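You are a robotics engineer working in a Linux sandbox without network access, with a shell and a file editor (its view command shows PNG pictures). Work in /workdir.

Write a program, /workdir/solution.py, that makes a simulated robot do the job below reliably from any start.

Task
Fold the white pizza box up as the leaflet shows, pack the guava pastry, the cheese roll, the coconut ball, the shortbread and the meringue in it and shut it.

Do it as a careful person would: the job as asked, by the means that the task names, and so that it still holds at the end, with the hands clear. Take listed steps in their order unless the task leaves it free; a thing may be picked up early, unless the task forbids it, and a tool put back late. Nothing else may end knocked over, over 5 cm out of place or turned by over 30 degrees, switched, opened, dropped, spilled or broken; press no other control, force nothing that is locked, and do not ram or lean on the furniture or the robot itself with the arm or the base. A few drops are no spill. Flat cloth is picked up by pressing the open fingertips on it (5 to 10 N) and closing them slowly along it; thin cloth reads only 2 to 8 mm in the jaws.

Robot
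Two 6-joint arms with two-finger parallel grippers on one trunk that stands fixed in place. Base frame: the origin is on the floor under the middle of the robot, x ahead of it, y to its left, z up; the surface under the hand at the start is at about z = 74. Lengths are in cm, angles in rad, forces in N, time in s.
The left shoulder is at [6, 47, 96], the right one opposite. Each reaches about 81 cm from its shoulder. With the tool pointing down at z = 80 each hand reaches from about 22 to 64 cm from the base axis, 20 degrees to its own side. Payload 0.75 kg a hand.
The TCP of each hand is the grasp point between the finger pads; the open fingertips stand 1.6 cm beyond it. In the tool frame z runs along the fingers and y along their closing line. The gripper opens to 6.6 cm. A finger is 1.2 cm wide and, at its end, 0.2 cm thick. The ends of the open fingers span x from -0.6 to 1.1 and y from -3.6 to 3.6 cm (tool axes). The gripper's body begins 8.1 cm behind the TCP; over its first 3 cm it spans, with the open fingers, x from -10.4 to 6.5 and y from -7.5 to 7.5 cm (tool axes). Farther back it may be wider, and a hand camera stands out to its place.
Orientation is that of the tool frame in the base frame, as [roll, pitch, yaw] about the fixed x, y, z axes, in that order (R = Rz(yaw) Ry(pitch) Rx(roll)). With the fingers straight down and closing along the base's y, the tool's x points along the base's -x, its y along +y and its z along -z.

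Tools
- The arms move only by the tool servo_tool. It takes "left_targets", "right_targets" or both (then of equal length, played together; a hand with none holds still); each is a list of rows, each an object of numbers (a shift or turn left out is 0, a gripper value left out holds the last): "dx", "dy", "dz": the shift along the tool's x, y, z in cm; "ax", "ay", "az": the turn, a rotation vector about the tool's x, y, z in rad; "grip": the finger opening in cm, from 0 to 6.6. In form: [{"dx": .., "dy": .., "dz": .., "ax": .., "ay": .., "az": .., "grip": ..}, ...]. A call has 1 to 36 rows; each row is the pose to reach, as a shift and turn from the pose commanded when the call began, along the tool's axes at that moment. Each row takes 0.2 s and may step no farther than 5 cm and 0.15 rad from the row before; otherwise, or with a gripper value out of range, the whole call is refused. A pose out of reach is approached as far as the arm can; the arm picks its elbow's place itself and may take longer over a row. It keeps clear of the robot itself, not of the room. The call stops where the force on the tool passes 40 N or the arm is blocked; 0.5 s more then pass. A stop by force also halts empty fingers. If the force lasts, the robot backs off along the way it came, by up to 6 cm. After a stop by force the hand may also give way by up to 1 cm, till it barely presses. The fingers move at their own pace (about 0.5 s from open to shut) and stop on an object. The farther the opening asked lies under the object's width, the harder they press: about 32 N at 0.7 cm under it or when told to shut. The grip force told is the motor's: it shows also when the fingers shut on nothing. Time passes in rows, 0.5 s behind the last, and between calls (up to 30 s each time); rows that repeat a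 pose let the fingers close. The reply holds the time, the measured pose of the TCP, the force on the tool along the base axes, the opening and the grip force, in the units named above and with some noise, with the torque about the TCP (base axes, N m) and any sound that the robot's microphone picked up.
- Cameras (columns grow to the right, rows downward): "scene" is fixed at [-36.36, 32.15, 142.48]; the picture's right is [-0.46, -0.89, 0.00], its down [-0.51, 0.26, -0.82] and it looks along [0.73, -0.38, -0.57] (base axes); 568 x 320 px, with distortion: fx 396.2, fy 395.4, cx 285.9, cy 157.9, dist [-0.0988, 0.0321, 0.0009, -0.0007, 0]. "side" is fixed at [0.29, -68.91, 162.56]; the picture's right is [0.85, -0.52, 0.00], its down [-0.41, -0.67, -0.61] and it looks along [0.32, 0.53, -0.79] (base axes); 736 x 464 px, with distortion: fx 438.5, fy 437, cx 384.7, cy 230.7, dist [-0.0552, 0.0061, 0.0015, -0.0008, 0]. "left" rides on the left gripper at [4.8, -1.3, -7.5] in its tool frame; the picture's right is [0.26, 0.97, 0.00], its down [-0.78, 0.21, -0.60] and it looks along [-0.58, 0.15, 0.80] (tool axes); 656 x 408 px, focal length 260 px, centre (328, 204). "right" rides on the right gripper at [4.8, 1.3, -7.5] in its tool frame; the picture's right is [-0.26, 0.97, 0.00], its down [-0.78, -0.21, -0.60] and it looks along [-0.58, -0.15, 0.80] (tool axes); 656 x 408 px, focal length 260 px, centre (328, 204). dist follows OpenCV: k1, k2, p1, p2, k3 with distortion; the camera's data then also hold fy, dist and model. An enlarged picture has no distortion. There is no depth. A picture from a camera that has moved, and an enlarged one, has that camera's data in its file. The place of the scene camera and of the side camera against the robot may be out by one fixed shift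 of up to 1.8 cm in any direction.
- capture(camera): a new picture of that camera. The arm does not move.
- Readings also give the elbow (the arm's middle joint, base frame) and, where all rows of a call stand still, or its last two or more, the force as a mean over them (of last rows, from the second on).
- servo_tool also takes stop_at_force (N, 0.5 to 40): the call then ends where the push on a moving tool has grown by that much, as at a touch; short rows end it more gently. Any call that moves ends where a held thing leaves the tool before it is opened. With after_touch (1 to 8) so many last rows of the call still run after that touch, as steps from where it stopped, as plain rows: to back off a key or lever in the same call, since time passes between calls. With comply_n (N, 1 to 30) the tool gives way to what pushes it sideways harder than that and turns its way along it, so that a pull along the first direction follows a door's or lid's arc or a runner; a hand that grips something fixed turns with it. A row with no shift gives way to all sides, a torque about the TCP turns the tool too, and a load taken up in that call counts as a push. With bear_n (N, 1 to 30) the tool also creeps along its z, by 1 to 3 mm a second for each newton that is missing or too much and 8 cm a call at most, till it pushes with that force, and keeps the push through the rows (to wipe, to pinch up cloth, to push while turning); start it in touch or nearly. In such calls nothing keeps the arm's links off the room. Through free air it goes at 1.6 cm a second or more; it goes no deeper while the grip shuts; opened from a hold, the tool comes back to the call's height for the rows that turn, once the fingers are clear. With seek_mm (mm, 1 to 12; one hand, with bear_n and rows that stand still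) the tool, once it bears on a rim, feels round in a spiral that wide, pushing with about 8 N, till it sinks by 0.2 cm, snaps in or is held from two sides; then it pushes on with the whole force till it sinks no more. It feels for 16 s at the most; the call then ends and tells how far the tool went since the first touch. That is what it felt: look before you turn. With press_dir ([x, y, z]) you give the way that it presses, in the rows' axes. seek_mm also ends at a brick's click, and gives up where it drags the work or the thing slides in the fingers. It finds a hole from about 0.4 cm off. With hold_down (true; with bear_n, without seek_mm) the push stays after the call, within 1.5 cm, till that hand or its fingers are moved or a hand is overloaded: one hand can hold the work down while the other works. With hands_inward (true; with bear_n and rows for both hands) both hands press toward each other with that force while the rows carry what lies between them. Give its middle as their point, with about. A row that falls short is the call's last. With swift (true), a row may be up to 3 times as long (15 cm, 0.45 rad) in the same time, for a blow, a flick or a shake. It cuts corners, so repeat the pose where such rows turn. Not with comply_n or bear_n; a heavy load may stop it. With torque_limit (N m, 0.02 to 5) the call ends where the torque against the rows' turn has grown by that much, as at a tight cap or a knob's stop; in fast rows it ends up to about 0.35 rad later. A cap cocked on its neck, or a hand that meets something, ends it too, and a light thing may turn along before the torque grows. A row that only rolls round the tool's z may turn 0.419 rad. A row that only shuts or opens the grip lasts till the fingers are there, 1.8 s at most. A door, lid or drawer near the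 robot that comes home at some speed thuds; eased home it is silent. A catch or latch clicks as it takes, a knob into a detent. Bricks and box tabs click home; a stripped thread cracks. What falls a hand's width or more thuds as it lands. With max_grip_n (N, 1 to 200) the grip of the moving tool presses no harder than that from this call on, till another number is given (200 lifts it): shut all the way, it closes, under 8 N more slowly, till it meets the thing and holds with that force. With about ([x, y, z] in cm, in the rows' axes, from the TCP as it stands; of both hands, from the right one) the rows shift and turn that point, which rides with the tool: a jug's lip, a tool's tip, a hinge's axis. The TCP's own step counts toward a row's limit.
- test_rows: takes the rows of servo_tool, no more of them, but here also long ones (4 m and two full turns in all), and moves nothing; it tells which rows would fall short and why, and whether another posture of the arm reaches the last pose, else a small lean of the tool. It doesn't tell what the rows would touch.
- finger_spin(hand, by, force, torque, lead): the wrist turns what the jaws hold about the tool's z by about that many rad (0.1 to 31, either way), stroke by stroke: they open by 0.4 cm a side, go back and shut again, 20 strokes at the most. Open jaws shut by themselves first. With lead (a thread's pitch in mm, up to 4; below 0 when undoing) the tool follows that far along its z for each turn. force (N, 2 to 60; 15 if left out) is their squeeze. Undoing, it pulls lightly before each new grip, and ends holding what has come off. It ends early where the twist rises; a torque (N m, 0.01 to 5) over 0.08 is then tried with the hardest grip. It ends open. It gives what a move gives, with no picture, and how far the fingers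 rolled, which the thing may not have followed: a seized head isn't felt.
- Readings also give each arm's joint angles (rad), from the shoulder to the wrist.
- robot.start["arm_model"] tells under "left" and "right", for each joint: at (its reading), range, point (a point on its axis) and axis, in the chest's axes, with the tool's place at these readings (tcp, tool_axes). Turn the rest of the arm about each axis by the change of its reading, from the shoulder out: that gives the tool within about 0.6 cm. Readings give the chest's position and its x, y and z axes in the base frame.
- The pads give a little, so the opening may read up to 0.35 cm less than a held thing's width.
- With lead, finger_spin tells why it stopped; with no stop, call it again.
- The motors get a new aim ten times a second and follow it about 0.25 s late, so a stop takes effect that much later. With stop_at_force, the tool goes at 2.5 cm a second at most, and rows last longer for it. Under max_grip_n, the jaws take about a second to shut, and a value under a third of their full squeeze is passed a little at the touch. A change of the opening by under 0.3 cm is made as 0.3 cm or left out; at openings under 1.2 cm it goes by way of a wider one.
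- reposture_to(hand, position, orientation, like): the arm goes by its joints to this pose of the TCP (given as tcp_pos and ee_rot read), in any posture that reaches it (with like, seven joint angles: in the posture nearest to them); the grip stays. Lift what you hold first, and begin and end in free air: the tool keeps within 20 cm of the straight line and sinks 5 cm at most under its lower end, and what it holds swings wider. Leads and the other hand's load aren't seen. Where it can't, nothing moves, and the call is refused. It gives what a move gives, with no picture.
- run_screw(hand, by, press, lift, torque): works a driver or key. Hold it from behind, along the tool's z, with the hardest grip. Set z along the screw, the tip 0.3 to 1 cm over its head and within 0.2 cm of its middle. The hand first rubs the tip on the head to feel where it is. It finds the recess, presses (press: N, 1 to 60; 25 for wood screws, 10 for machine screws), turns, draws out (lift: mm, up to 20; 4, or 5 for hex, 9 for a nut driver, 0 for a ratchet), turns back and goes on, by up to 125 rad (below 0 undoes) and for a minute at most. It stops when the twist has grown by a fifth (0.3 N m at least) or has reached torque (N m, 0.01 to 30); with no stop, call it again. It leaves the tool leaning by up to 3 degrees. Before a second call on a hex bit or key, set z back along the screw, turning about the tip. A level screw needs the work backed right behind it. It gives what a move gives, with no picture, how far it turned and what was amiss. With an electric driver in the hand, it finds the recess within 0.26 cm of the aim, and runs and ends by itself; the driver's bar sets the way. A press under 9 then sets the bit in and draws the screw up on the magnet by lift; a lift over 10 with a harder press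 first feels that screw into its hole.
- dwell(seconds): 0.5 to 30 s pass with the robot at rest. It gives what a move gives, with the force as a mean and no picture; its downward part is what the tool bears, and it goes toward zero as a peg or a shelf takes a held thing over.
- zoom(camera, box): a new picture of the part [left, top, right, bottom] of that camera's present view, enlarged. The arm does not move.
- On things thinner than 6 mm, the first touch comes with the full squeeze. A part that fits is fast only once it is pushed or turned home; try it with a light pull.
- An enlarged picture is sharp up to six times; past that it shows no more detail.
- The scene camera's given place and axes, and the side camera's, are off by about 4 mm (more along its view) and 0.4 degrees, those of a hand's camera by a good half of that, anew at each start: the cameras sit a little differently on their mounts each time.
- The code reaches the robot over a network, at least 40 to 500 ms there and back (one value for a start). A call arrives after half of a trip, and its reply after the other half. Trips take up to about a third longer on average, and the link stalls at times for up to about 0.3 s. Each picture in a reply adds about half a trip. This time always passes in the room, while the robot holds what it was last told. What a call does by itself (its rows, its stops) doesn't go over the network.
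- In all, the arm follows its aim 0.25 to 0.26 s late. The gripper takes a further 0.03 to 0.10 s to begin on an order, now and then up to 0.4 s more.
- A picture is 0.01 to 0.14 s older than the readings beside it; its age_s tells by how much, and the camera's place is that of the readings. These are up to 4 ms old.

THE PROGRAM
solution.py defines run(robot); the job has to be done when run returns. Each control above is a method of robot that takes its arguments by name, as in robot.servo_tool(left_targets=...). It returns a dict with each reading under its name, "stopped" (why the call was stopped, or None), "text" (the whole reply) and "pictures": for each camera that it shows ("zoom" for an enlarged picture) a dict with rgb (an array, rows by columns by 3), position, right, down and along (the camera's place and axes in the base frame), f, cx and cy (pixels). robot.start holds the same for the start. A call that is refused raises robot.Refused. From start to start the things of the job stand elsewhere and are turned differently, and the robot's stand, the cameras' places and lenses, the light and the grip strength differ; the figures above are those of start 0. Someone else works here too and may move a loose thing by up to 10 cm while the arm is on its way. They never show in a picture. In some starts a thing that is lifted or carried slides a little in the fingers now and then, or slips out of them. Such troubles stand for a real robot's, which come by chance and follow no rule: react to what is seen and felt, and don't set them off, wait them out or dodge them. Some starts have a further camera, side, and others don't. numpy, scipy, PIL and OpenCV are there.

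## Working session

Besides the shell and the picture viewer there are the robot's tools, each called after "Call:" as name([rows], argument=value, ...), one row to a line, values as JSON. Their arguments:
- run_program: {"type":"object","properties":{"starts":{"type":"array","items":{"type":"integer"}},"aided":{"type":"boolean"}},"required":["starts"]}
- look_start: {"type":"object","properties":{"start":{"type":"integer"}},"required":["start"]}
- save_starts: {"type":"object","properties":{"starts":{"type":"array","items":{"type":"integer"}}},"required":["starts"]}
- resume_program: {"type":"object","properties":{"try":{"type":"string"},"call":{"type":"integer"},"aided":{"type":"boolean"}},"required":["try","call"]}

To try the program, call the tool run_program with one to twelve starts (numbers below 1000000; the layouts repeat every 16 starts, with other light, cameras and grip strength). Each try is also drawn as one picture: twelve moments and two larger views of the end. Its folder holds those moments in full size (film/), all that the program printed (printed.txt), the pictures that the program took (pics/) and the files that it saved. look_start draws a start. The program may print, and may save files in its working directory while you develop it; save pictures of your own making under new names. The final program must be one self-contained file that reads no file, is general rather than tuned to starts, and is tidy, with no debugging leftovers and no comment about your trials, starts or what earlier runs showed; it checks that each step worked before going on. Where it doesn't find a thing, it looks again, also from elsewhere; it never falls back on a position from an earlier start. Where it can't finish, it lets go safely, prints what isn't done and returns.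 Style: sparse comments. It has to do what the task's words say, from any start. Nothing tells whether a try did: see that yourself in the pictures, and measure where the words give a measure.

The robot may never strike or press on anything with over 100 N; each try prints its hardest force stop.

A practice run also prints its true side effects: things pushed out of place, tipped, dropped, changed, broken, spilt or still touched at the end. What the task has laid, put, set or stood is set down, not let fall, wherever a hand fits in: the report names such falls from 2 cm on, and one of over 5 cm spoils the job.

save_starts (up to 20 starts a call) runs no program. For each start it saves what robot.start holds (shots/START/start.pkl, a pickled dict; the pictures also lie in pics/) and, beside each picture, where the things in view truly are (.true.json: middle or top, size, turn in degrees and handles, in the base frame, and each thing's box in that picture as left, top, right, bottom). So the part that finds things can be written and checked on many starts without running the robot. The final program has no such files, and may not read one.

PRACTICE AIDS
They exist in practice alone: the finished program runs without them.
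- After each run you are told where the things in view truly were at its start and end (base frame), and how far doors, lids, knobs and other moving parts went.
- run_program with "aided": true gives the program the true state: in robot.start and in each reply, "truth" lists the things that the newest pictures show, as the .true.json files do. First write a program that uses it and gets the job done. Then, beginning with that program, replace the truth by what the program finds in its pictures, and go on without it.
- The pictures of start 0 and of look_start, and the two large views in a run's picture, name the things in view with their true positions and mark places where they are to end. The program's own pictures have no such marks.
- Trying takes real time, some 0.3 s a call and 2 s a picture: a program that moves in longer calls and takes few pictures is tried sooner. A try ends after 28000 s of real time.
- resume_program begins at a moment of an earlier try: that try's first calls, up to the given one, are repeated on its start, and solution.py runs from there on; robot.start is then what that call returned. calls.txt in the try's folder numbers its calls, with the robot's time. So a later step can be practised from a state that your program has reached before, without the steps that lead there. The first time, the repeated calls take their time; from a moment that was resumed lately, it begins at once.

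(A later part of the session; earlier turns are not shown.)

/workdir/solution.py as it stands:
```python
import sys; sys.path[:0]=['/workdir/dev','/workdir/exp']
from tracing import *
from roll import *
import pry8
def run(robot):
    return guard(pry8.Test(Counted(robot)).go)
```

```bash
cd /workdir; cat dev/scene.py dev/hands.py
```

```text
from rig import *

CELL = 0.5
GRID = np.stack(np.meshgrid(np.arange(5, 90, CELL), np.arange(-100, 60, CELL), indexing='ij'), -1)


def balanced(view):
    """The picture scaled so that the white card reads 1 in each colour."""
    rgb = cv2.GaussianBlur(view.rgb.astype(np.float32), (0, 0), 1.0)
    low = rgb.min(2)
    bright = (low > np.percentile(low, 90)) & (low < 250)
    return rgb / np.maximum(np.median(rgb[bright], 0) if bright.sum() > 500 else np.full(3, 255.0), 60)


def surfaces(view):
    """Masks of white card and of the bare teal table."""
    r, g, b = np.moveaxis(balanced(view), 2, 0)
    low, high = np.minimum(np.minimum(r, g), b), np.maximum(np.maximum(r, g), b)
    return (low > 0.55) & (low > 0.82 * high), (g > 0.17) & (r < 0.8 * g) & (b < 1.16 * g) & (b > 0.75 * g)


def on_table(view, pose, masks, z=TABLE):
    """Picture masks laid out on the table's grid."""
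    P = np.dstack([GRID, np.full(GRID.shape[:2], z)])
    uv = view.project(pose, P)
    seen = view.inside(uv) & ((P - pose[:3, 3]) @ pose[:3, 2] > 3)
    return [seen & (sample(m.astype(np.float32), uv) > 0.5) for m in masks]


def locate(rig, camera, view, turns):
    """Best place and turn for the box's outline in one picture, and how well it matches."""
    pose, box = rig.box() @ rig.eye(camera, view, rig.x), rig.box()
    white, _ = surfaces(view)
    free = ~rig.hidden(camera, view).astype(bool)
    white, free = on_table(view, pose, [white & free, free])
    vote = np.pad(np.where(white, 1.0, -1.0) * free, 100).astype(np.float32)
    F, eye, best = panel_frames(rig.folds), pose[:3, 3], (-np.inf,)
    for turn in turns:
        shape = np.zeros((201, 201), np.uint8)
        for name, (_, _, _, poly) in PANELS.items():
            P = apply(box @ frame(rv(UP * turn)) @ F[name], np.c_[poly, np.zeros(len(poly))])
            P = eye + (P - eye) * ((eye[2] - TABLE) / np.maximum(eye[2] - P[:, 2:], 3))
            cv2.fillPoly(shape, [np.round((P - box[:3, 3])[:, 1::-1] / CELL + 100).astype(np.int32)], 1)
        outer, inner = (cv2.morphologyEx(shape, op, np.ones((7, 7), np.uint8)) for op in (cv2.MORPH_DILATE, cv2.MORPH_ERODE))
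        weight = (0.3 * shape + 2.0 * shape - inner - outer).astype(np.float32)
        score = cv2.matchTemplate(vote, weight, cv2.TM_CCORR) * (GRID[..., 0] < 60)
        i = np.unravel_index(score.argmax(), score.shape)
        best = max(best, (score[i] * CELL ** 2, *GRID[i], rig.x[BOX][2] + turn))
    return np.array(best[1:]), best[0]
from scene import *

WIDE = 6.6
PLATFORM = (18.6, 92.5)
BODY = np.array([(x, y, z) for x, y in ((-4.0, 7.5), (-4.0, -7.5), (3.0, 7.5), (3.0, -7.5), (6.0, 2.5), (6.0, -2.5))
                 for z in (-9.7, -12.7)] + [(x, y, -20.0) for x in (-3.5, 3.5) for y in (-3.5, 3.5)]
                + [(-10.7, y, z) for y in (-2.4, 2.4) for z in (-11.5, -16.0)])


class Unfinished(Exception):
    pass


def upright(yaw=0.0, lean=0.0, toward=90.0):
    """Hand pointing down, turned by yaw; its top leans toward a compass direction (degrees)."""
    way = np.array([np.cos(np.radians(toward)), np.sin(np.radians(toward)), 0])
    return rv(np.cross(UP, way) * np.radians(lean)) @ rv(UP * np.radians(yaw)) @ DOWN


def raised(T, by):
    return frame(p=by * UP) @ T


def box_at(place):
    return frame(rv(UP * place[2]), [*place[:2], TABLE])


def off_platform(T):
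    P = apply(T, BODY)
    return bool(((P[:, 0] > PLATFORM[0]) | (P[:, 2] > PLATFORM[1])).all())


class Hands(Rig):
    """Moving about over the table and keeping track of the box."""

    def __init__(self, robot):
        super().__init__(robot)
        self.shots = []
        self.mounted = set()

    def note(self, tag, side='right'):
        pass

    def reaches(self, side, T):
        return off_platform(T) and self.arms[side].posture(T) is not None

    def hop(self, side, T, opening=None, height=8.0):
        """Go to a pose by way of a height that clears the box's walls."""
        arm = self.arms[side]
        now = arm.pose(arm.aim)
        far = np.linalg.norm(gap(now, T) * [1, 1, 0, 4, 4, 4]) > 1.5
        before = [raised(now, TABLE + height - now[2, 3])] * bool(far and now[2, 3] < TABLE + height - 1.2)
        after = [raised(T, TABLE + height - T[2, 3])] * bool(far and T[2, 3] < TABLE + height - 1.2)
        before, after = ([P for P in (raised(V, -by) for V in via for by in (0, 1.5, 3, 6, 12)) if arm.posture(P) is not None][:1]
                         for via in (before, after))
        for _ in range(3):
            if self.travel(side, before + after + [T], opening):
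                return
            self.move(side, [(raised(arm.pose(arm.aim), 4), None)])
            before = []
        raise Unfinished(f'the {side} hand is blocked')

    def shot(self, side):
        view = self.picture(side)
        if side not in self.mounted and self.arms[side].opening > 6 and self.fit_mount(side, view):
            self.mounted.add(side)
        return view

    def best_fit(self, side, view, guesses, reaches=(24, 16, 10, 6, 4, 3)):
        """Fit from each of several guesses of the state and keep the one that matches best."""
        def best_of(guesses, reaches):
            return max(filter(None, (self.fit(side, view, x, reaches) for x in guesses)), key=lambda f: f['score'], default=None)

        best = best_of(guesses, reaches)
        missing = best['missing'][:2] if best and best['count'] > 30 and best['share'] > 0.4 else []
        for name in dict.fromkeys(n for m in missing for n in (m, PANELS[m][0]) if n != 'base'):
            if not best['missing']:
                break
            i, P = FOLD.start + FOLDS.index(name), self.P.copy()
            self.P[i, i] += 36
            rival = best_of([np.r_[best['x'][:i], a, best['x'][i + 1:]] for a in range(-5, 105, 12)], (12, 7, 4, 3))
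            if rival and rival['count'] > best['count'] + 5 and rival['score'] > best['score'] + 12:
                best = rival
            else:
                self.P = P
        self.seen = (view, best)
        if best and best['count'] > 30 and best['share'] > 0.72 and best['surprise'] < 30:
            self.store(best['x'], best['P'])
            return True
        return False

    def variants(self, part, values):
        out = [self.x.copy() for _ in values]
        for x, value in zip(out, values):
            x[part] = value
        return out

    def search(self, side, view, turn=45, moved=True):
        """Find the box anywhere in a picture."""
        x, P = self.x.copy(), self.P.copy()
        place, _ = locate(self, side, view, np.radians(np.arange(-turn, turn + 1, 3)))
        steps = [(0, 0, 0), (2, 0, 0.08), (-2, 0, -0.08), (0, 3, -0.08), (0, -3, 0.08), (2, -3, -0.12), (-2, 3, 0.12)]
        if moved:
            self.x[BOX] = place
            self.P[BOX, :] = self.P[:, BOX] = 0
            self.loosen(3, 0.1)
        if self.best_fit(side, view, self.variants(BOX, place + steps), (40, 24, 16, 10, 6, 4, 3)) \
                and self.seen[1]['count'] > 80:
            return True
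        self.store(x, P)
        return False

    def overview(self, side='right'):
        """Look for the box from high up, from several places if need be."""
        for x, y, yaw in ((30, -28, 0), (36, -18, 0), (32, -42, 0), (38, -30, 90), (26, -15, 0)):
            self.hop('right', frame(upright(yaw), (x, y, TABLE + 29)), WIDE, 29)
            if self.search('right', self.shot('right')):
                return
        raise Unfinished('the box is not to be seen')

    def see(self, side='right', guesses=({},), drift=1.0):
        """Update the box's place from the hand's camera; guesses are rival sets of changed folds."""
        view = self.shot(side)
        self.loosen(drift, 0.03 * drift)
        self.P[FOLD, FOLD] += np.diag([2.0 * (abs(a) > 2) for a in self.x[FOLD]])
        for name in guesses[0]:
            self.expect(name, guesses[0][name], 6)
        states = self.variants(FOLD, [list({**self.folds, **guess}.values()) for guess in guesses])
        if self.best_fit(side, view, states):
            return True
        shifts = [apply(self.box(), step)[:2] for step in ((2, 0, 0), (-2, 0, 0), (0, 2, 0), (0, -2, 0))]
        if self.best_fit(side, view, [np.r_[x[:BOX.start], shift, x[BOX.stop - 1:]] for x in states for shift in shifts]):
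            return True
        if self.search(side, view, 21):
            return True
        self.overview()
        return False

    def stand_over(self, side, pose_of, opening=WIDE, height=8.0):
        """Go to a pose given in terms of the box, until a look confirms its place."""
        for attempt in range(5):
            T = pose_of()
            self.hop(side, T, opening, height)
            close = self.see(side)
            if np.linalg.norm(gap(T, pose_of())[:3]) < 1.5 and (close or attempt):
                return None if close else self.hop(side, pose_of(), opening, height)
        raise Unfinished('the box does not stay in its place')

    def survey(self):
        """Find the box, learn the right arm's errors on it and map the free part of the table."""
        self.x[BOX] = 38, -25, 0
        self.overview()
        middle = np.array([np.clip(self.x[BOX][0], 36, 41), np.clip(self.x[BOX][1], -32, -22), TABLE])
        for offset, yaw, lean, toward in (((0, -8, 22), 0, 15, 180), ((2, -14, 17), 90, 0, 0), ((-6, 2, 11), 90, 25, -20),
                                          ((4, 14, 16), -90, 15, 150), ((-2, 6, 10), 0, 0, 0)):
            self.hop('right', frame(upright(yaw, lean, toward), middle + offset), WIDE)
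            if self.see(drift=0.02):
                self.shots.append((self.seen[0], self.arms['right'].q.copy()))
            self.note('survey')
        self.map_table()

    def map_table(self):
        arm = self.arms['right']
        mount = nudge(MOUNT['right'], arm.cal[6:12])
        free = np.zeros(GRID.shape[:2], np.uint8)
        for view, q in self.shots:
            free |= on_table(view, arm.tool(q) @ mount, [surfaces(view)[1] & ~finger_mask(view, mount, WIDE).astype(bool)])[0]
        self.shots = []
        rows = free[:, (GRID[0, :, 1] > -70) & (GRID[0, :, 1] < 0)].sum(1) > 12
        self.table_edge = GRID[rows.argmax(), 0, 0]
        free[GRID[..., 0] < self.table_edge + 2] = 1
        for poly in self.outline(self.x[BOX]):
            cv2.fillPoly(free, [np.round((poly - GRID[0, 0])[:, ::-1] / CELL).astype(np.int32)], 1)
        free = cv2.morphologyEx(free, cv2.MORPH_CLOSE, np.ones((3, 3), np.uint8))
        count, label, stats, _ = cv2.connectedComponentsWithStats(1 - free)
        blocked = (stats[:, cv2.CC_STAT_AREA] * CELL ** 2 > 120)[label] & (label > 0)
        self.room = cv2.distanceTransform((~blocked).astype(np.uint8), cv2.DIST_L2, 5) * CELL

    def outline(self, place):
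        F, B = panel_frames(self.folds), box_at(place)
        return [apply(B @ F[n], np.c_[v[3], np.zeros(len(v[3]))])[:, :2] for n, v in PANELS.items()]

    def clearance(self, places):
        """Free table round the parts of the box that lie low, at each of these places."""
        P = place_samples(panel_frames(self.folds), S_PANEL, S_POINT)
        P = P[P[:, 2] < 1.5][::3]
        c, s = np.cos(places[:, 2:]), np.sin(places[:, 2:])
        i = (places[:, :1] + c * P[:, 0] - s * P[:, 1] - GRID[0, 0, 0]) / CELL
        j = (places[:, 1:2] + s * P[:, 0] + c * P[:, 1] - GRID[0, 0, 1]) / CELL
        return self.room[np.clip(i.round().astype(int), 0, len(GRID) - 1),
                         np.clip(j.round().astype(int), 0, GRID.shape[1] - 1)].min(1)

    def let_go(self, side='right', opening=WIDE, by=6.5):
        arm = self.arms[side]
        T = arm.pose(arm.aim)
        self.move(side, [(T, opening), (raised(T, 0.5), opening), (raised(T, by), opening)])
        self.learn(side)

    def make_room(self, want, suits, margin=2.5):
        """Unless the hands reach all that they need to, bring the box to the nearest free place where they do."""
        def fits(place):
            return suits(box_at(place))

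        for _ in range(4):
            if fits(self.x[BOX]):
                return True
            turns = np.radians([-8, -4, 0, 4, 8]) if max(self.folds['side+'], self.folds['side-']) > 55 else self.x[BOX][2:]
            steps = np.stack(np.meshgrid(np.arange(-7, 7.1, 0.5), np.arange(-12, 12.1, 1.5), turns), -1).reshape(-1, 3)
            places = steps + [*want, 0]
            room = self.clearance(places)
            cost = np.linalg.norm(steps * [1, 0.4, 12], axis=1) + 2.5 * np.maximum(0, margin - room)
            order = [i for i in cost.argsort() if room[i] > 0.4 and places[i, 0] > self.table_edge + 7][:400]
            place = next((p for p in places[order] if fits(p) and fits(p - [0.5, 0, 0]) and fits(p + [0.5, -0.7, 0])), None)
            if place is None:
                return False
            self.shift_box(place)
        return fits(self.x[BOX])

    def shift_box(self, place):
        """Carry the box by a raised side, or drag it under the fingertips while it is flat."""
        holds = [frame(upright(90), (s * 11.5, y, 2.3)) for s, n in ((1, 'side+'), (-1, 'side-')) for y in (-3, 4)
                 if self.folds[n] > 55]
        hold = next((H for H in holds if self.reaches('right', self.box() @ H) and self.reaches('right', box_at(place) @ H)), None)
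        if hold is None:
            place = np.r_[place[:2], self.x[BOX][2]]
            H = frame(upright(0), (3, 0, THICK))
            self.stand_over('right', lambda: raised(self.box() @ H, 7))
            A, B = self.box() @ H, box_at(place) @ H
            way = (B - A)[:3, 3] / (np.linalg.norm((B - A)[:3, 3]) + 1e-6)
            down = np.r_[-12 * UP, 0, 0, 0]
            pull = down + np.r_[5 * way, 0, 0, 0]
            self.move('right', [(raised(A, 0.5), WIDE), (A, WIDE, down), (A, WIDE, pull), (B, WIDE, pull), (B, WIDE, down)], 1.5)
            self.let_go()
        else:
            self.stand_over('right', lambda: raised(self.box() @ hold, 5.5))
            A, B = self.box() @ hold, box_at(place) @ hold
            self.move('right', [(A, 3.5), (A, 2), (A, 1), (A, 0), (A, 0), (raised(A, 0.15), 0)], 2, max_grip_n=200)
            self.move('right', [(raised(B, 0.15), 0)], 1.5, 0.06)
            self.move('right', [(B, 1), (B, 2.5), (B, 4), (raised(B, 5.5), WIDE)])
            self.learn('right')
        self.x[BOX] = place
        self.note('shifted')
        self.see(drift=1.3)
```

```bash
cd /workdir; cat dev/fold.py dev/roll.py dev/tracing.py; cat runs/037_start3/solution.py
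```

```text
from hands import *

# name: (middle of the stroke on the crease, way out, panels that rise together)
FLAPS = {'side+': ((11.15, 0), (1, 0), ['side+']), 'side-': ((-11.15, 0), (-1, 0), ['side-']),
         'wing+': ((10.65, -25), (1, 0), ['wing+']), 'wing-': ((-10.65, -25), (-1, 0), ['wing-']),
         'flap': ((0, -32.78), (0, -1), ['flap']), 'top': ((0, 14.45), (0, 1), ['top', 'inner']),
         'front': ((0, 9.65), (0, 1), ['front', 'top', 'inner'])}
LENGTH = {'side': 4.8, 'wing': 4.05, 'flap': 4.12, 'front': 4.8, 'top': 0.69, 'inner': 4.58}
BENCH = (41.0, -29.0)
FLARE = 0.094
ELASTIC, SET = 16.5, 0.6


def turn2(degrees):
    c, s = np.cos(np.radians(degrees)), np.sin(np.radians(degrees))
    return np.array([[c, -s], [s, c]])


def outer_face(chain):
    """Points along the lower face of hinged panels, given as (name, fold) from the first crease on."""
    root, angle, out = np.zeros(2), 0.0, []
    for name, fold in chain:
        angle, length = angle + max(fold, 0), LENGTH[name.strip('+-')]
        out.append(root + np.c_[np.linspace(0, length, 50), np.full(50, -THICK / 2)] @ turn2(angle).T)
        root = root + turn2(angle)[:, 0] * length
    return np.vstack(out)


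def span(chain, depth=0.0, tilt=0.0):
    """Opening at which the outer finger meets a flap while the inner tip stands behind its crease."""
    a, b = ((outer_face(chain) + [depth + 0.2, -THICK / 2]) @ turn2(tilt)).T
    return (a - FLARE * b)[b >= min(-0.3, b.max() - 0.01)].max() - 0.2


class Stance:
    """Hand poses astride a crease, with the inner fingertip on the panel behind it."""

    def __init__(self, box, point, way, yaw=None, lean=0.0):
        self.box, self.point, self.way = box, np.array([*point, THICK]), np.array([*way, 0.0])
        self.yaw = (0 if way[1] else np.pi / 2) if yaw is None else yaw
        self.lean = lean

    def __call__(self, depth, tilt, opening, lift=0.0, down=0.0, inward=0.0, share=0.0, grip=None):
        lean = np.radians(self.lean)
        R = rv(np.cross(self.way, UP) * np.radians(tilt))
        half = R @ self.way * (opening / 2 + 0.2)
        foot = self.point - (depth + 0.2) * self.way + (lift + 0.5 * abs(lean)) * UP
        T = frame(R @ rv(self.way * lean) @ rv(UP * self.yaw) @ DOWN, foot + half)
        force = self.box[:3, :3] @ (-down * UP - inward * self.way)
        return (self.box @ T, opening if grip is None else grip,
                np.r_[force, np.cross(self.box[:3, :3] @ half * (share - 1), force)])

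    def depth(self, arm):
        """How far behind the crease the inner fingertip stands."""
        tips = apply(inv(self.box) @ arm.pose(), [[0, s * (arm.opening / 2 + 0.2), 0] for s in (1, -1)])
        return ((self.point - tips) @ self.way).max() - 0.2


class Folder(Hands):
    def chain(self, name, more=0.0):
        return [(n, self.folds[n] + more * (n == name)) for n in FLAPS[name][2]]

    def angle(self, name):
        return max(0.0, self.folds[name] + self.folds['inner'] * (name == 'top'))

    def stance(self, name, box=None):
        """A stance that the wrist can tilt in; it leans sideways if it must and the flap is already off the table."""
        arm, flat, best = self.arms['right'], self.angle(name) < 9 and name != 'front', None
        for lean, half_turns in [(k, n) for k in ((0,) if flat else (0, -12, 12, -20, 20)) for n in (0, 1)]:
            S = Stance(self.box() if box is None else box, *FLAPS[name][:2], lean=lean)
            S.yaw -= np.pi * half_turns
            q, S.most = arm.posture(S(2, 0, 4.5)[0]), 0
            for tilt in range(12, 52, 3) if q is not None else ():
                q, miss = arm.solve(S(2, tilt, 4.5)[0], q)
                if miss > 0.1 or not arm.allows(q) or q[4] < 0.22:
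                    break
                S.most = tilt
            if S.most >= (15 if flat else 51) and (best is None or S.most > best.most + 3):
                best = S
            if S.most == 51:
                break
        return best

    def step_off(self, S, path, depth):
        """Open and straighten the hand while it still holds the card down, then lift it."""
        arm = self.arms['right']
        for _ in range(2):
            if self.move('right', path + [S(depth, 0, WIDE, lift=0.5), S(depth, 0, WIDE, lift=7 + 3 * (self.folds['top'] > 70))]):
                return self.learn('right')
            path = [(raised(arm.pose(arm.aim), 0.3), WIDE)]
        self.let_go()

    def pry(self, name, attempt=0, most=44):
        """Pinch a low flap's edge against the card behind its crease, and tilt the hand to raise it.

        Gives the least and the most that it may have been bent to."""
        S, arm, rest = self.stance(name), self.arms['right'], self.angle(name)
        S.point += np.cross(S.way, UP) * (0, 1.5, -1.5)[attempt % 3]
        reach = 5.65 if name == 'front' else span(self.chain(name))
        flat = rest < 4 and name != 'front'
        tilt = -(2.3, 2.8, 2.0, 3.2)[attempt % 4] if flat else -1.2
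        squeeze = ((11.5, 10, 12.5)[attempt % 3] if flat else 10 if rest < 9 else 7.5) - 2.5 * (name == 'top' and attempt < 2)
        d = WIDE - 0.45 - reach
        way_in = [S(d - 1.5, tilt, WIDE, lift=k) for k in (9, 1.2)] if name == 'front' else [S(d, tilt, WIDE, lift=6)]
        ok = self.move('right', way_in + [S(d, tilt, WIDE, lift=k) for k in (1.1, 0.15)] + [S(d, tilt, WIDE, down=17, share=0.5)]
                       + [S(d, tilt, reach + d - 0.6, down=17, inward=2, share=0.5)] * 3, 1.5, max_grip_n=squeeze)
        if name == 'front':
            ok = ok and self.move('right', [S(d, tilt, reach + d - 0.6, down=17, inward=2, grip=reach + d - 1.6)] * 3)
        self.note('close')
        w, d = arm.opening, S.depth(arm)
        tilts = [t for t in (-0.5, 1, 2.5, 4, 6, 8, 10, 12, 14, 16, 18, 21, 24, 27, 30, 33, 36, 39, 42, 44, 48) if t <= min(most, S.most)]
        if ok:
            self.move('right', [S(d, t, w - t * (t + 2 * rest) / 2400, down=23 if flat else 21, inward=8 if flat else 6,
                                  grip=max(0, w - 1 - t / 25)) for t in tilts], 1.0, 0.09)
            self.note('tilt')
        stayed, d = ok and arm.opening > arm.grip + 0.3, S.depth(arm)
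        self.step_off(S, [S(d, tilts[-1] * 0.6, min(WIDE, arm.opening + 1), down=12), S(d, 0, WIDE, down=12)] * ok, d)
        return rest + tilts[-1] * stayed, rest + 1.8 * tilts[-1]

    def sweep(self, name, top):
        """Close the outer finger on a raised flap, whose edge slides up it as the flap bends over."""
        S, rest = self.stance(name), self.angle(name)
        d = min(4.2 if top > 140 else 3.6, WIDE - 0.5 - span(self.chain(name)))

        def at(angle, slack=0.0, **push):
            tilt = np.clip(angle - (68 if name == 'top' else 80), 0, 48)
            return S(d, tilt, np.clip(span(self.chain(name, angle - rest), d, tilt) + slack, 0, WIDE), **push)

        angles = np.linspace(rest, top, int((top - rest) / 7) + 2)
        self.move('right', [S(d, 0, WIDE, lift=k) for k in (6, 1.2, 0.1)] + [S(d, 0, WIDE, down=19, inward=3)]
                  + [at(a, down=21, inward=4) for a in angles] + [at(top, down=23, inward=4)] * 8 * (top > 140), 2, 0.11, max_grip_n=13)
        self.note(f'sweep {d:.1f} {top:.0f}')
        self.step_off(S, [at(a, 0.2, down=15) for a in np.linspace(min(top, 145), 85, 5)[1:]] + [S(d, 0, WIDE, down=12)], d)
        return top - 30, top + 10

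    def flatten(self, name):
        """Lay a raised flap right over onto the card behind its crease."""
        S = self.stance(name)
        d = min(4.7, WIDE - 0.4 - span(self.chain(name)))
        arc = [(20, 6.3), (35, 5.5), (45, 4.0), (45, 3.0), (45, 1.9)]
        ok = self.move('right', [S(d, 0, WIDE, lift=7), S(d, 0, WIDE, lift=1.2), S(d, 0, WIDE, lift=0.1), S(d, 0, WIDE, down=19, inward=3)]
                       + [S(d, *p, down=20, inward=3) for p in arc], 2, 0.11, max_grip_n=15)
        self.note(f'flatten {d:.1f}')
        self.step_off(S, [S(d, *p, down=15) for p in arc[-2::-1]] + [S(d, 0, WIDE, down=12)], d)
        return 125, 165

    def lookout(self, name):
        """Where the hand stands to look at a flap."""
        depth, lift = (6.5, 10) if name == 'front' else (4.5, 8) if name == 'top' else (2.5, 8)
        return (self.stance(name) or Stance(self.box(), *FLAPS[name][:2]))(depth, 0, WIDE, lift=lift)[0]

    def judge(self, name, low, high):
        """See where a flap has come to rest."""
        angles = np.linspace(low, high + 2, int((high - low) / 9) + 2)
        guesses = [{name: a} for a in angles]
        if name == 'front':
            guesses = [{'front': a, 'top': t, **{e: max(self.folds[e], 56 + a / 3) for e in ('fear+', 'fear-')}}
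                       for a in angles for t in (self.folds['top'], self.folds['top'] - 9)]
        if name.startswith('side') and high > 76:
            for ear in ('fear', 'bear'):
                self.expect(ear + name[-1], -5, 4)
        self.hop('right', self.lookout(name), WIDE, 10 if name == 'front' else 7)
        self.see('right', guesses, 1.3)

    def can_crease(self, name, box):
        S = Stance(box, *FLAPS[name][:2])
        first = S(min(3.6, WIDE - 0.5 - span(self.chain(name))), -2, WIDE)[0]
        return all(self.reaches('right', T) for T in (first, raised(first, 7))) and self.stance(name, box) is not None

    def crease(self, name, enough, top=133):
        """Bend a flap again and again until it stays up at the angle wanted."""
        deep = pries = 0
        for _ in range(24):
            if self.angle(name) >= enough - 5 * deep:
                return
            if not self.make_room(BENCH, lambda box: self.can_crease(name, box)):
                raise Unfinished(f'there is no room to fold the {name}')
            if np.linalg.norm(gap(self.lookout(name), self.arms['right'].pose()) * [1, 1, 0.5, 9, 9, 9]) > 3.5:
                self.stand_over('right', lambda: self.lookout(name), height=10 if self.folds['top'] > 30 else 8)
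                continue
            before = self.angle(name)
            if name == 'front':
                peaks = self.pry(name, 0, 48 if before < 15 else 42)
            elif before < 30:
                peaks, pries = self.pry(name, pries), pries + 1
            elif before < 58:
                peaks = self.sweep(name, 133)
            else:
                peaks, deep = self.flatten(name) if name != 'side' + name[-1] else self.sweep(name, top), deep + 1
            self.note('up')
            self.judge(name, *np.maximum(before, SET * (np.array(peaks) - ELASTIC)))
        raise Unfinished(f'the {name} does not stay up')

    def tuck_ear(self, name):
        """With one fingertip planted inside the corner, swing the other round it, taking the ear along."""
        sx, sy = (1 if name[-1] == '+' else -1), (1 if name[0] == 'f' else -1)

        def at(box, swing, opening, **more):
            way = (sx * np.sin(np.radians(swing)), sy * np.cos(np.radians(swing)))
            return Stance(box, (sx * 9.8, sy * 5.7), way, -np.radians(swing) * sx * sy)(0, 5, opening, **more)

        arc = ((40, 6.6), (20, 6.0), (0, 5.2), (-20, 4.2), (-32, 3.2), (-38, 2.3))
        for _ in range(4):
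            if self.folds[name] > 55:
                return
            if not self.make_room(BENCH, lambda box: all(self.reaches('right', at(box, *p)[0]) for p in arc[::5])):
                raise Unfinished(f'there is no room to fold the {name}')
            self.stand_over('right', lambda: at(self.box(), *arc[0], lift=7)[0])
            B, before = self.box(), self.folds[name]
            ok = self.move('right', [at(B, *arc[0], lift=1), at(B, *arc[0], lift=0.1)] + [at(B, *p, down=18) for p in arc[:1] + arc], 2, 0.11, max_grip_n=200)
            self.note('ear')
            if ok and self.move('right', [at(B, *arc[-2], down=16), at(B, -10, 5.5, down=14), at(B, -10, 5.5, lift=0.7), at(B, -10, WIDE, lift=7)], 2.5, 0.125):
                self.learn('right')
            else:
                self.let_go()
            side = 'side' + name[-1]
            self.expect(side, min(self.folds[side], 69), 5)
            self.see('right', [{name: a} for a in (64, 52, 40, before)])
        raise Unfinished(f'the {name} does not stay in')
from fold import *

GRASP, PRESS = 4.0, -5.5
ROLLING = (35.0, -21.0)
PARK = {'right': frame(upright(0), (30, -48, 102)), 'left': frame(upright(-60), (33, 18, 98))}


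class Roller(Folder):
    def park(self, side):
        self.hop(side, PARK[side], WIDE, 20)

    def learn_left(self):
        """Look at the box from several sides with the left hand, to learn that arm's errors."""
        self.park('right')
        self.park('left')
        good = 0
        for p, yaw, lean, toward in (((-2, 18, 21), -90, 5, 110), ((-4, 13, 16), -20, 15, 120), ((-4, 8, 14), 60, 32, 120),
                                     ((-5, 13, 12), -90, 25, 115), ((-5, 12, 12), -150, 25, 115), ((-5, 9, 12), -90, 35, 120)):
            T = self.box() @ frame(upright(yaw, lean, toward), p)
            if self.reaches('left', T):
                self.hop('left', T, WIDE, 14)
                view = self.shot('left')
                good += self.best_fit('left', view, [self.x]) if good else self.search('left', view, 12, False)
                self.note('learn', 'left')
        self.park('left')
        if good < 2:
            raise Unfinished('the left hand does not see the box')

    def poke(self, box, fold, clear=0.0, force=0.0):
        """The left hand's shut tips on the inner wall, with the front wall upright and the rest folded this far."""
        share = self.folds['top'] / max(1.0, self.folds['top'] + self.folds['inner'])
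        top = min(fold * share, 95) if share > 0.5 else max(self.folds['top'], fold - 130)
        F = panel_frames({'front': 88, 'top': top, 'inner': fold - top})['inner']
        normal = -F[:3, 2]
        R = upright(-90, np.interp(fold, [60, 135], [42, 28]), np.interp(fold, [60, 135], [115, 128]))
        off = THICK / 2 + abs(normal @ R[:, :2]) @ [0.5, 0.2] + clear
        T = frame(R, apply(F, [PRESS, 18.9, 0]) + off * normal)
        return box @ T, 0.0, np.r_[box[:3, :3] @ (-force * normal), 0, 0, 0]

    def roll_in(self, up=85.0):
        B, rest = self.box(), self.folds['front']
        S, left = Stance(B, (GRASP, 9.65), (0, 1)), self.arms['left']
        d = min(2.6, WIDE - 0.45 - span(self.chain('front')))
        curl = [(n, self.folds[n]) for n in ('top', 'inner')]

        def hold(depth, tilt, front=up, **more):
            return S(depth, tilt, min(WIDE, span([('front', front)] + curl, depth, tilt) - 0.1), **more)

        self.hop('right', S(d, 0, WIDE, lift=10)[0], WIDE, 10)
        self.move('right', [S(d, 0, WIDE, lift=1.2), S(d, 0, WIDE, lift=0.1), S(d, 0, WIDE, down=19, inward=3)]
                  + [hold(d, np.interp(a, [rest, rest + 15, up], [0, 8, 9]), a, down=20, inward=4)
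                     for a in np.linspace(rest, up, 9)], 2, max_grip_n=15)
        self.note('raised')
        self.move('right', [hold(d, t, down=20, inward=4) for t in (10, 20, 30, 40, 47)], 2, 0.09)
        self.note('tilted')
        self.hop('left', self.poke(B, 45, 6)[0], 0, 16)
        self.note('near', 'left')
        self.move('left', [self.poke(B, 45, 1)] + [self.poke(B, f, force=2) for f in (55, 65, 75, 85)], 0.8)
        self.note('poke 85', 'left')
        for attempt in range(4):
            for low in ((98, 102, 106, 110, 112) if attempt == 0 else (108, 111, 114, 114)):
                self.move('left', [self.poke(B, low, force=4)] * 2 + [self.poke(B, 88 + 0.65 * (low - 98))] * 2, 0.8)
                self.note(f'dither {low}', 'left')
            self.move('left', [self.poke(B, f, force=4) for f in (105, 112, 120, 120)], 0.6)
            self.note('poke 120', 'left')
            if self.error('left')[2] < 0.6:
                break
        self.finish(B, S, d, hold)

    def finish(self, B, S, d, hold):
        left, right = self.arms['left'], self.arms['right']
        self.move('right', [hold(d, 47, lift=0.4)] + [hold(*p, 83, lift=0.5) for p in ((3.7, 42), (4.7, 32), (5.6, 18), (6.0, 6), (6.1, 0))]
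                  + [hold(6.1, 0, down=15)], 1.5, 0.09)
        self.note('regrasp')
        self.move('left', [self.poke(B, f, force=5) for f in (130, 138)], 0.6)
        self.note('poke 140', 'left')
        self.move('right', [hold(k, 0, 89, lift=0.35) for k in (6.1, 5.3, 4.5, 3.8, 3.3)], 0.6, max_grip_n=200)
        self.note('closing')
        T = left.pose(left.aim)
        self.move('left', [(T @ frame(p=[0, 0, -by]), 0) for by in (1, 9)])
        self.note('left off', 'left')
        for k in range(12):
            w = right.opening
            if w < 1.05:
                break
            self.move('right', [S(w - 0.3, (5, 8, 2)[k % 3], w, lift=0.2, grip=max(0, w - 1.0))] * 3, 0.6)
            self.note('squeeze')
        self.move('right', [S(0.75, 5, right.opening, lift=0.3, grip=0)] * 5)
        self.note('squeezed')
        self.move('right', [S(1.0, 3, right.opening + 0.5, lift=0.4)] * 3)
        self.note('eased')
        self.move('right', [S(1.2, 0, 2, lift=0.8), S(2, 0, 3.5, lift=1), S(3.5, 0, WIDE, lift=1), S(3.5, 0, WIDE, lift=10)], 2)
        self.note('free')
        self.park('left')

    def ready_to_roll(self):
        def suits(box):
            S = Stance(box, (GRASP, 9.65), (0, 1))
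            return (all(self.reaches('left', self.poke(box, *p)[0]) for p in ((45, 6), (85, -1), (112, -1), (140, -1), (140, 3)))
                    and all(self.reaches('right', S(*p, lift=h)[0]) for *p, h in ((2.6, 0, WIDE, 10), (2.6, 0, WIDE, 0), (2.6, 47, 5, 0))))

        if not self.make_room(ROLLING, suits):
            raise Unfinished('there is no room to roll the front wall in')
        self.learn_left()
        self.stand_over('right', lambda: self.lookout('front'), height=11)
from dbg import *
import dbg
def traced(cls):
    class T(cls):
        def note(s,tag,side='right'): dbg._state(s,tag,side); s.keep()
        def keep(s):
            if isinstance(s.robot,Counted):
                d={k:v for k,v in s.__dict__.items() if k not in('robot','seen','reply','shots')}
                pickle.dump((s.robot.n,d),open(f'ck_{s.robot.n}.pkl','wb'))
        def best_fit(s,side,view,guesses,*a):
            x0=s.x.copy(); P0=s.P.copy(); ok=super().best_fit(side,view,guesses,*a); f=s.seen[1]; tr=s.reply.get('truth',[]); b=tbox(tr); tf=tfolds(tr)
            if f:
                fo=dict(zip(FOLDS,f['x'][FOLD])); e=f['x'][BOX]-b[0] if b else np.zeros(3)
                log(f'   {"ok" if ok else "NO"} {side[0]} #{s.robot.n} n{f["count"]} s{f["share"]:.2f} u{f["surprise"]:.0f} at({f["x"][BOX][0]:.1f} {f["x"][BOX][1]:.1f} {np.degrees(f["x"][BOX][2]):.1f}) off({e[0]:.1f} {e[1]:.1f} {np.degrees(e[2]):.1f})',' '.join(f'{k}={v:.0f}'+(f'!{tf[k]:.0f}' if k in tf and abs(tf[k]-v)>3 else '') for k,v in fo.items() if abs(v-x0[FOLD][FOLDS.index(k)])>1.5 or P0[FOLD,FOLD][FOLDS.index(k)].max()>9 or abs(tf.get(k,v)-v)>3))
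            else: log('   NO fit')
            pickle.dump(dict(side=side,rgb=cv2.imencode('.jpg',view.rgb,[cv2.IMWRITE_JPEG_QUALITY,97])[1],K=view.K,x=x0,P=P0,q=s.arms[side].q,w=s.arms[side].opening,truth=tr,guesses=guesses),open(f'look_{s.robot.n}.pkl','wb'))
            return ok
    return T
def guard(f):
    import traceback; t=time.time(); log('begin',time.strftime('%T'))
    try: f()
    except Exception: log(traceback.format_exc()[-900:])
    log('end',time.strftime('%T'),round(time.time()-t),'cpu',round(time.process_time()))
import sys; sys.path[:0]=['/workdir/dev','/workdir/exp']
from tracing import *
from roll import *
def run(robot):
    g=traced(Roller)(Counted(robot))
    def go():
        g.survey()
        for n in('side+','side-'): g.crease(n,78,147)
        for n in('fear+','bear+','bear-','fear-'): g.tuck_ear(n)
        g.crease('top',73); g.crease('front',37)
        g.ready_to_roll(); g.roll_in()
        g.stand_over('right',lambda:g.lookout('front'),height=11)
    guard(go)
```

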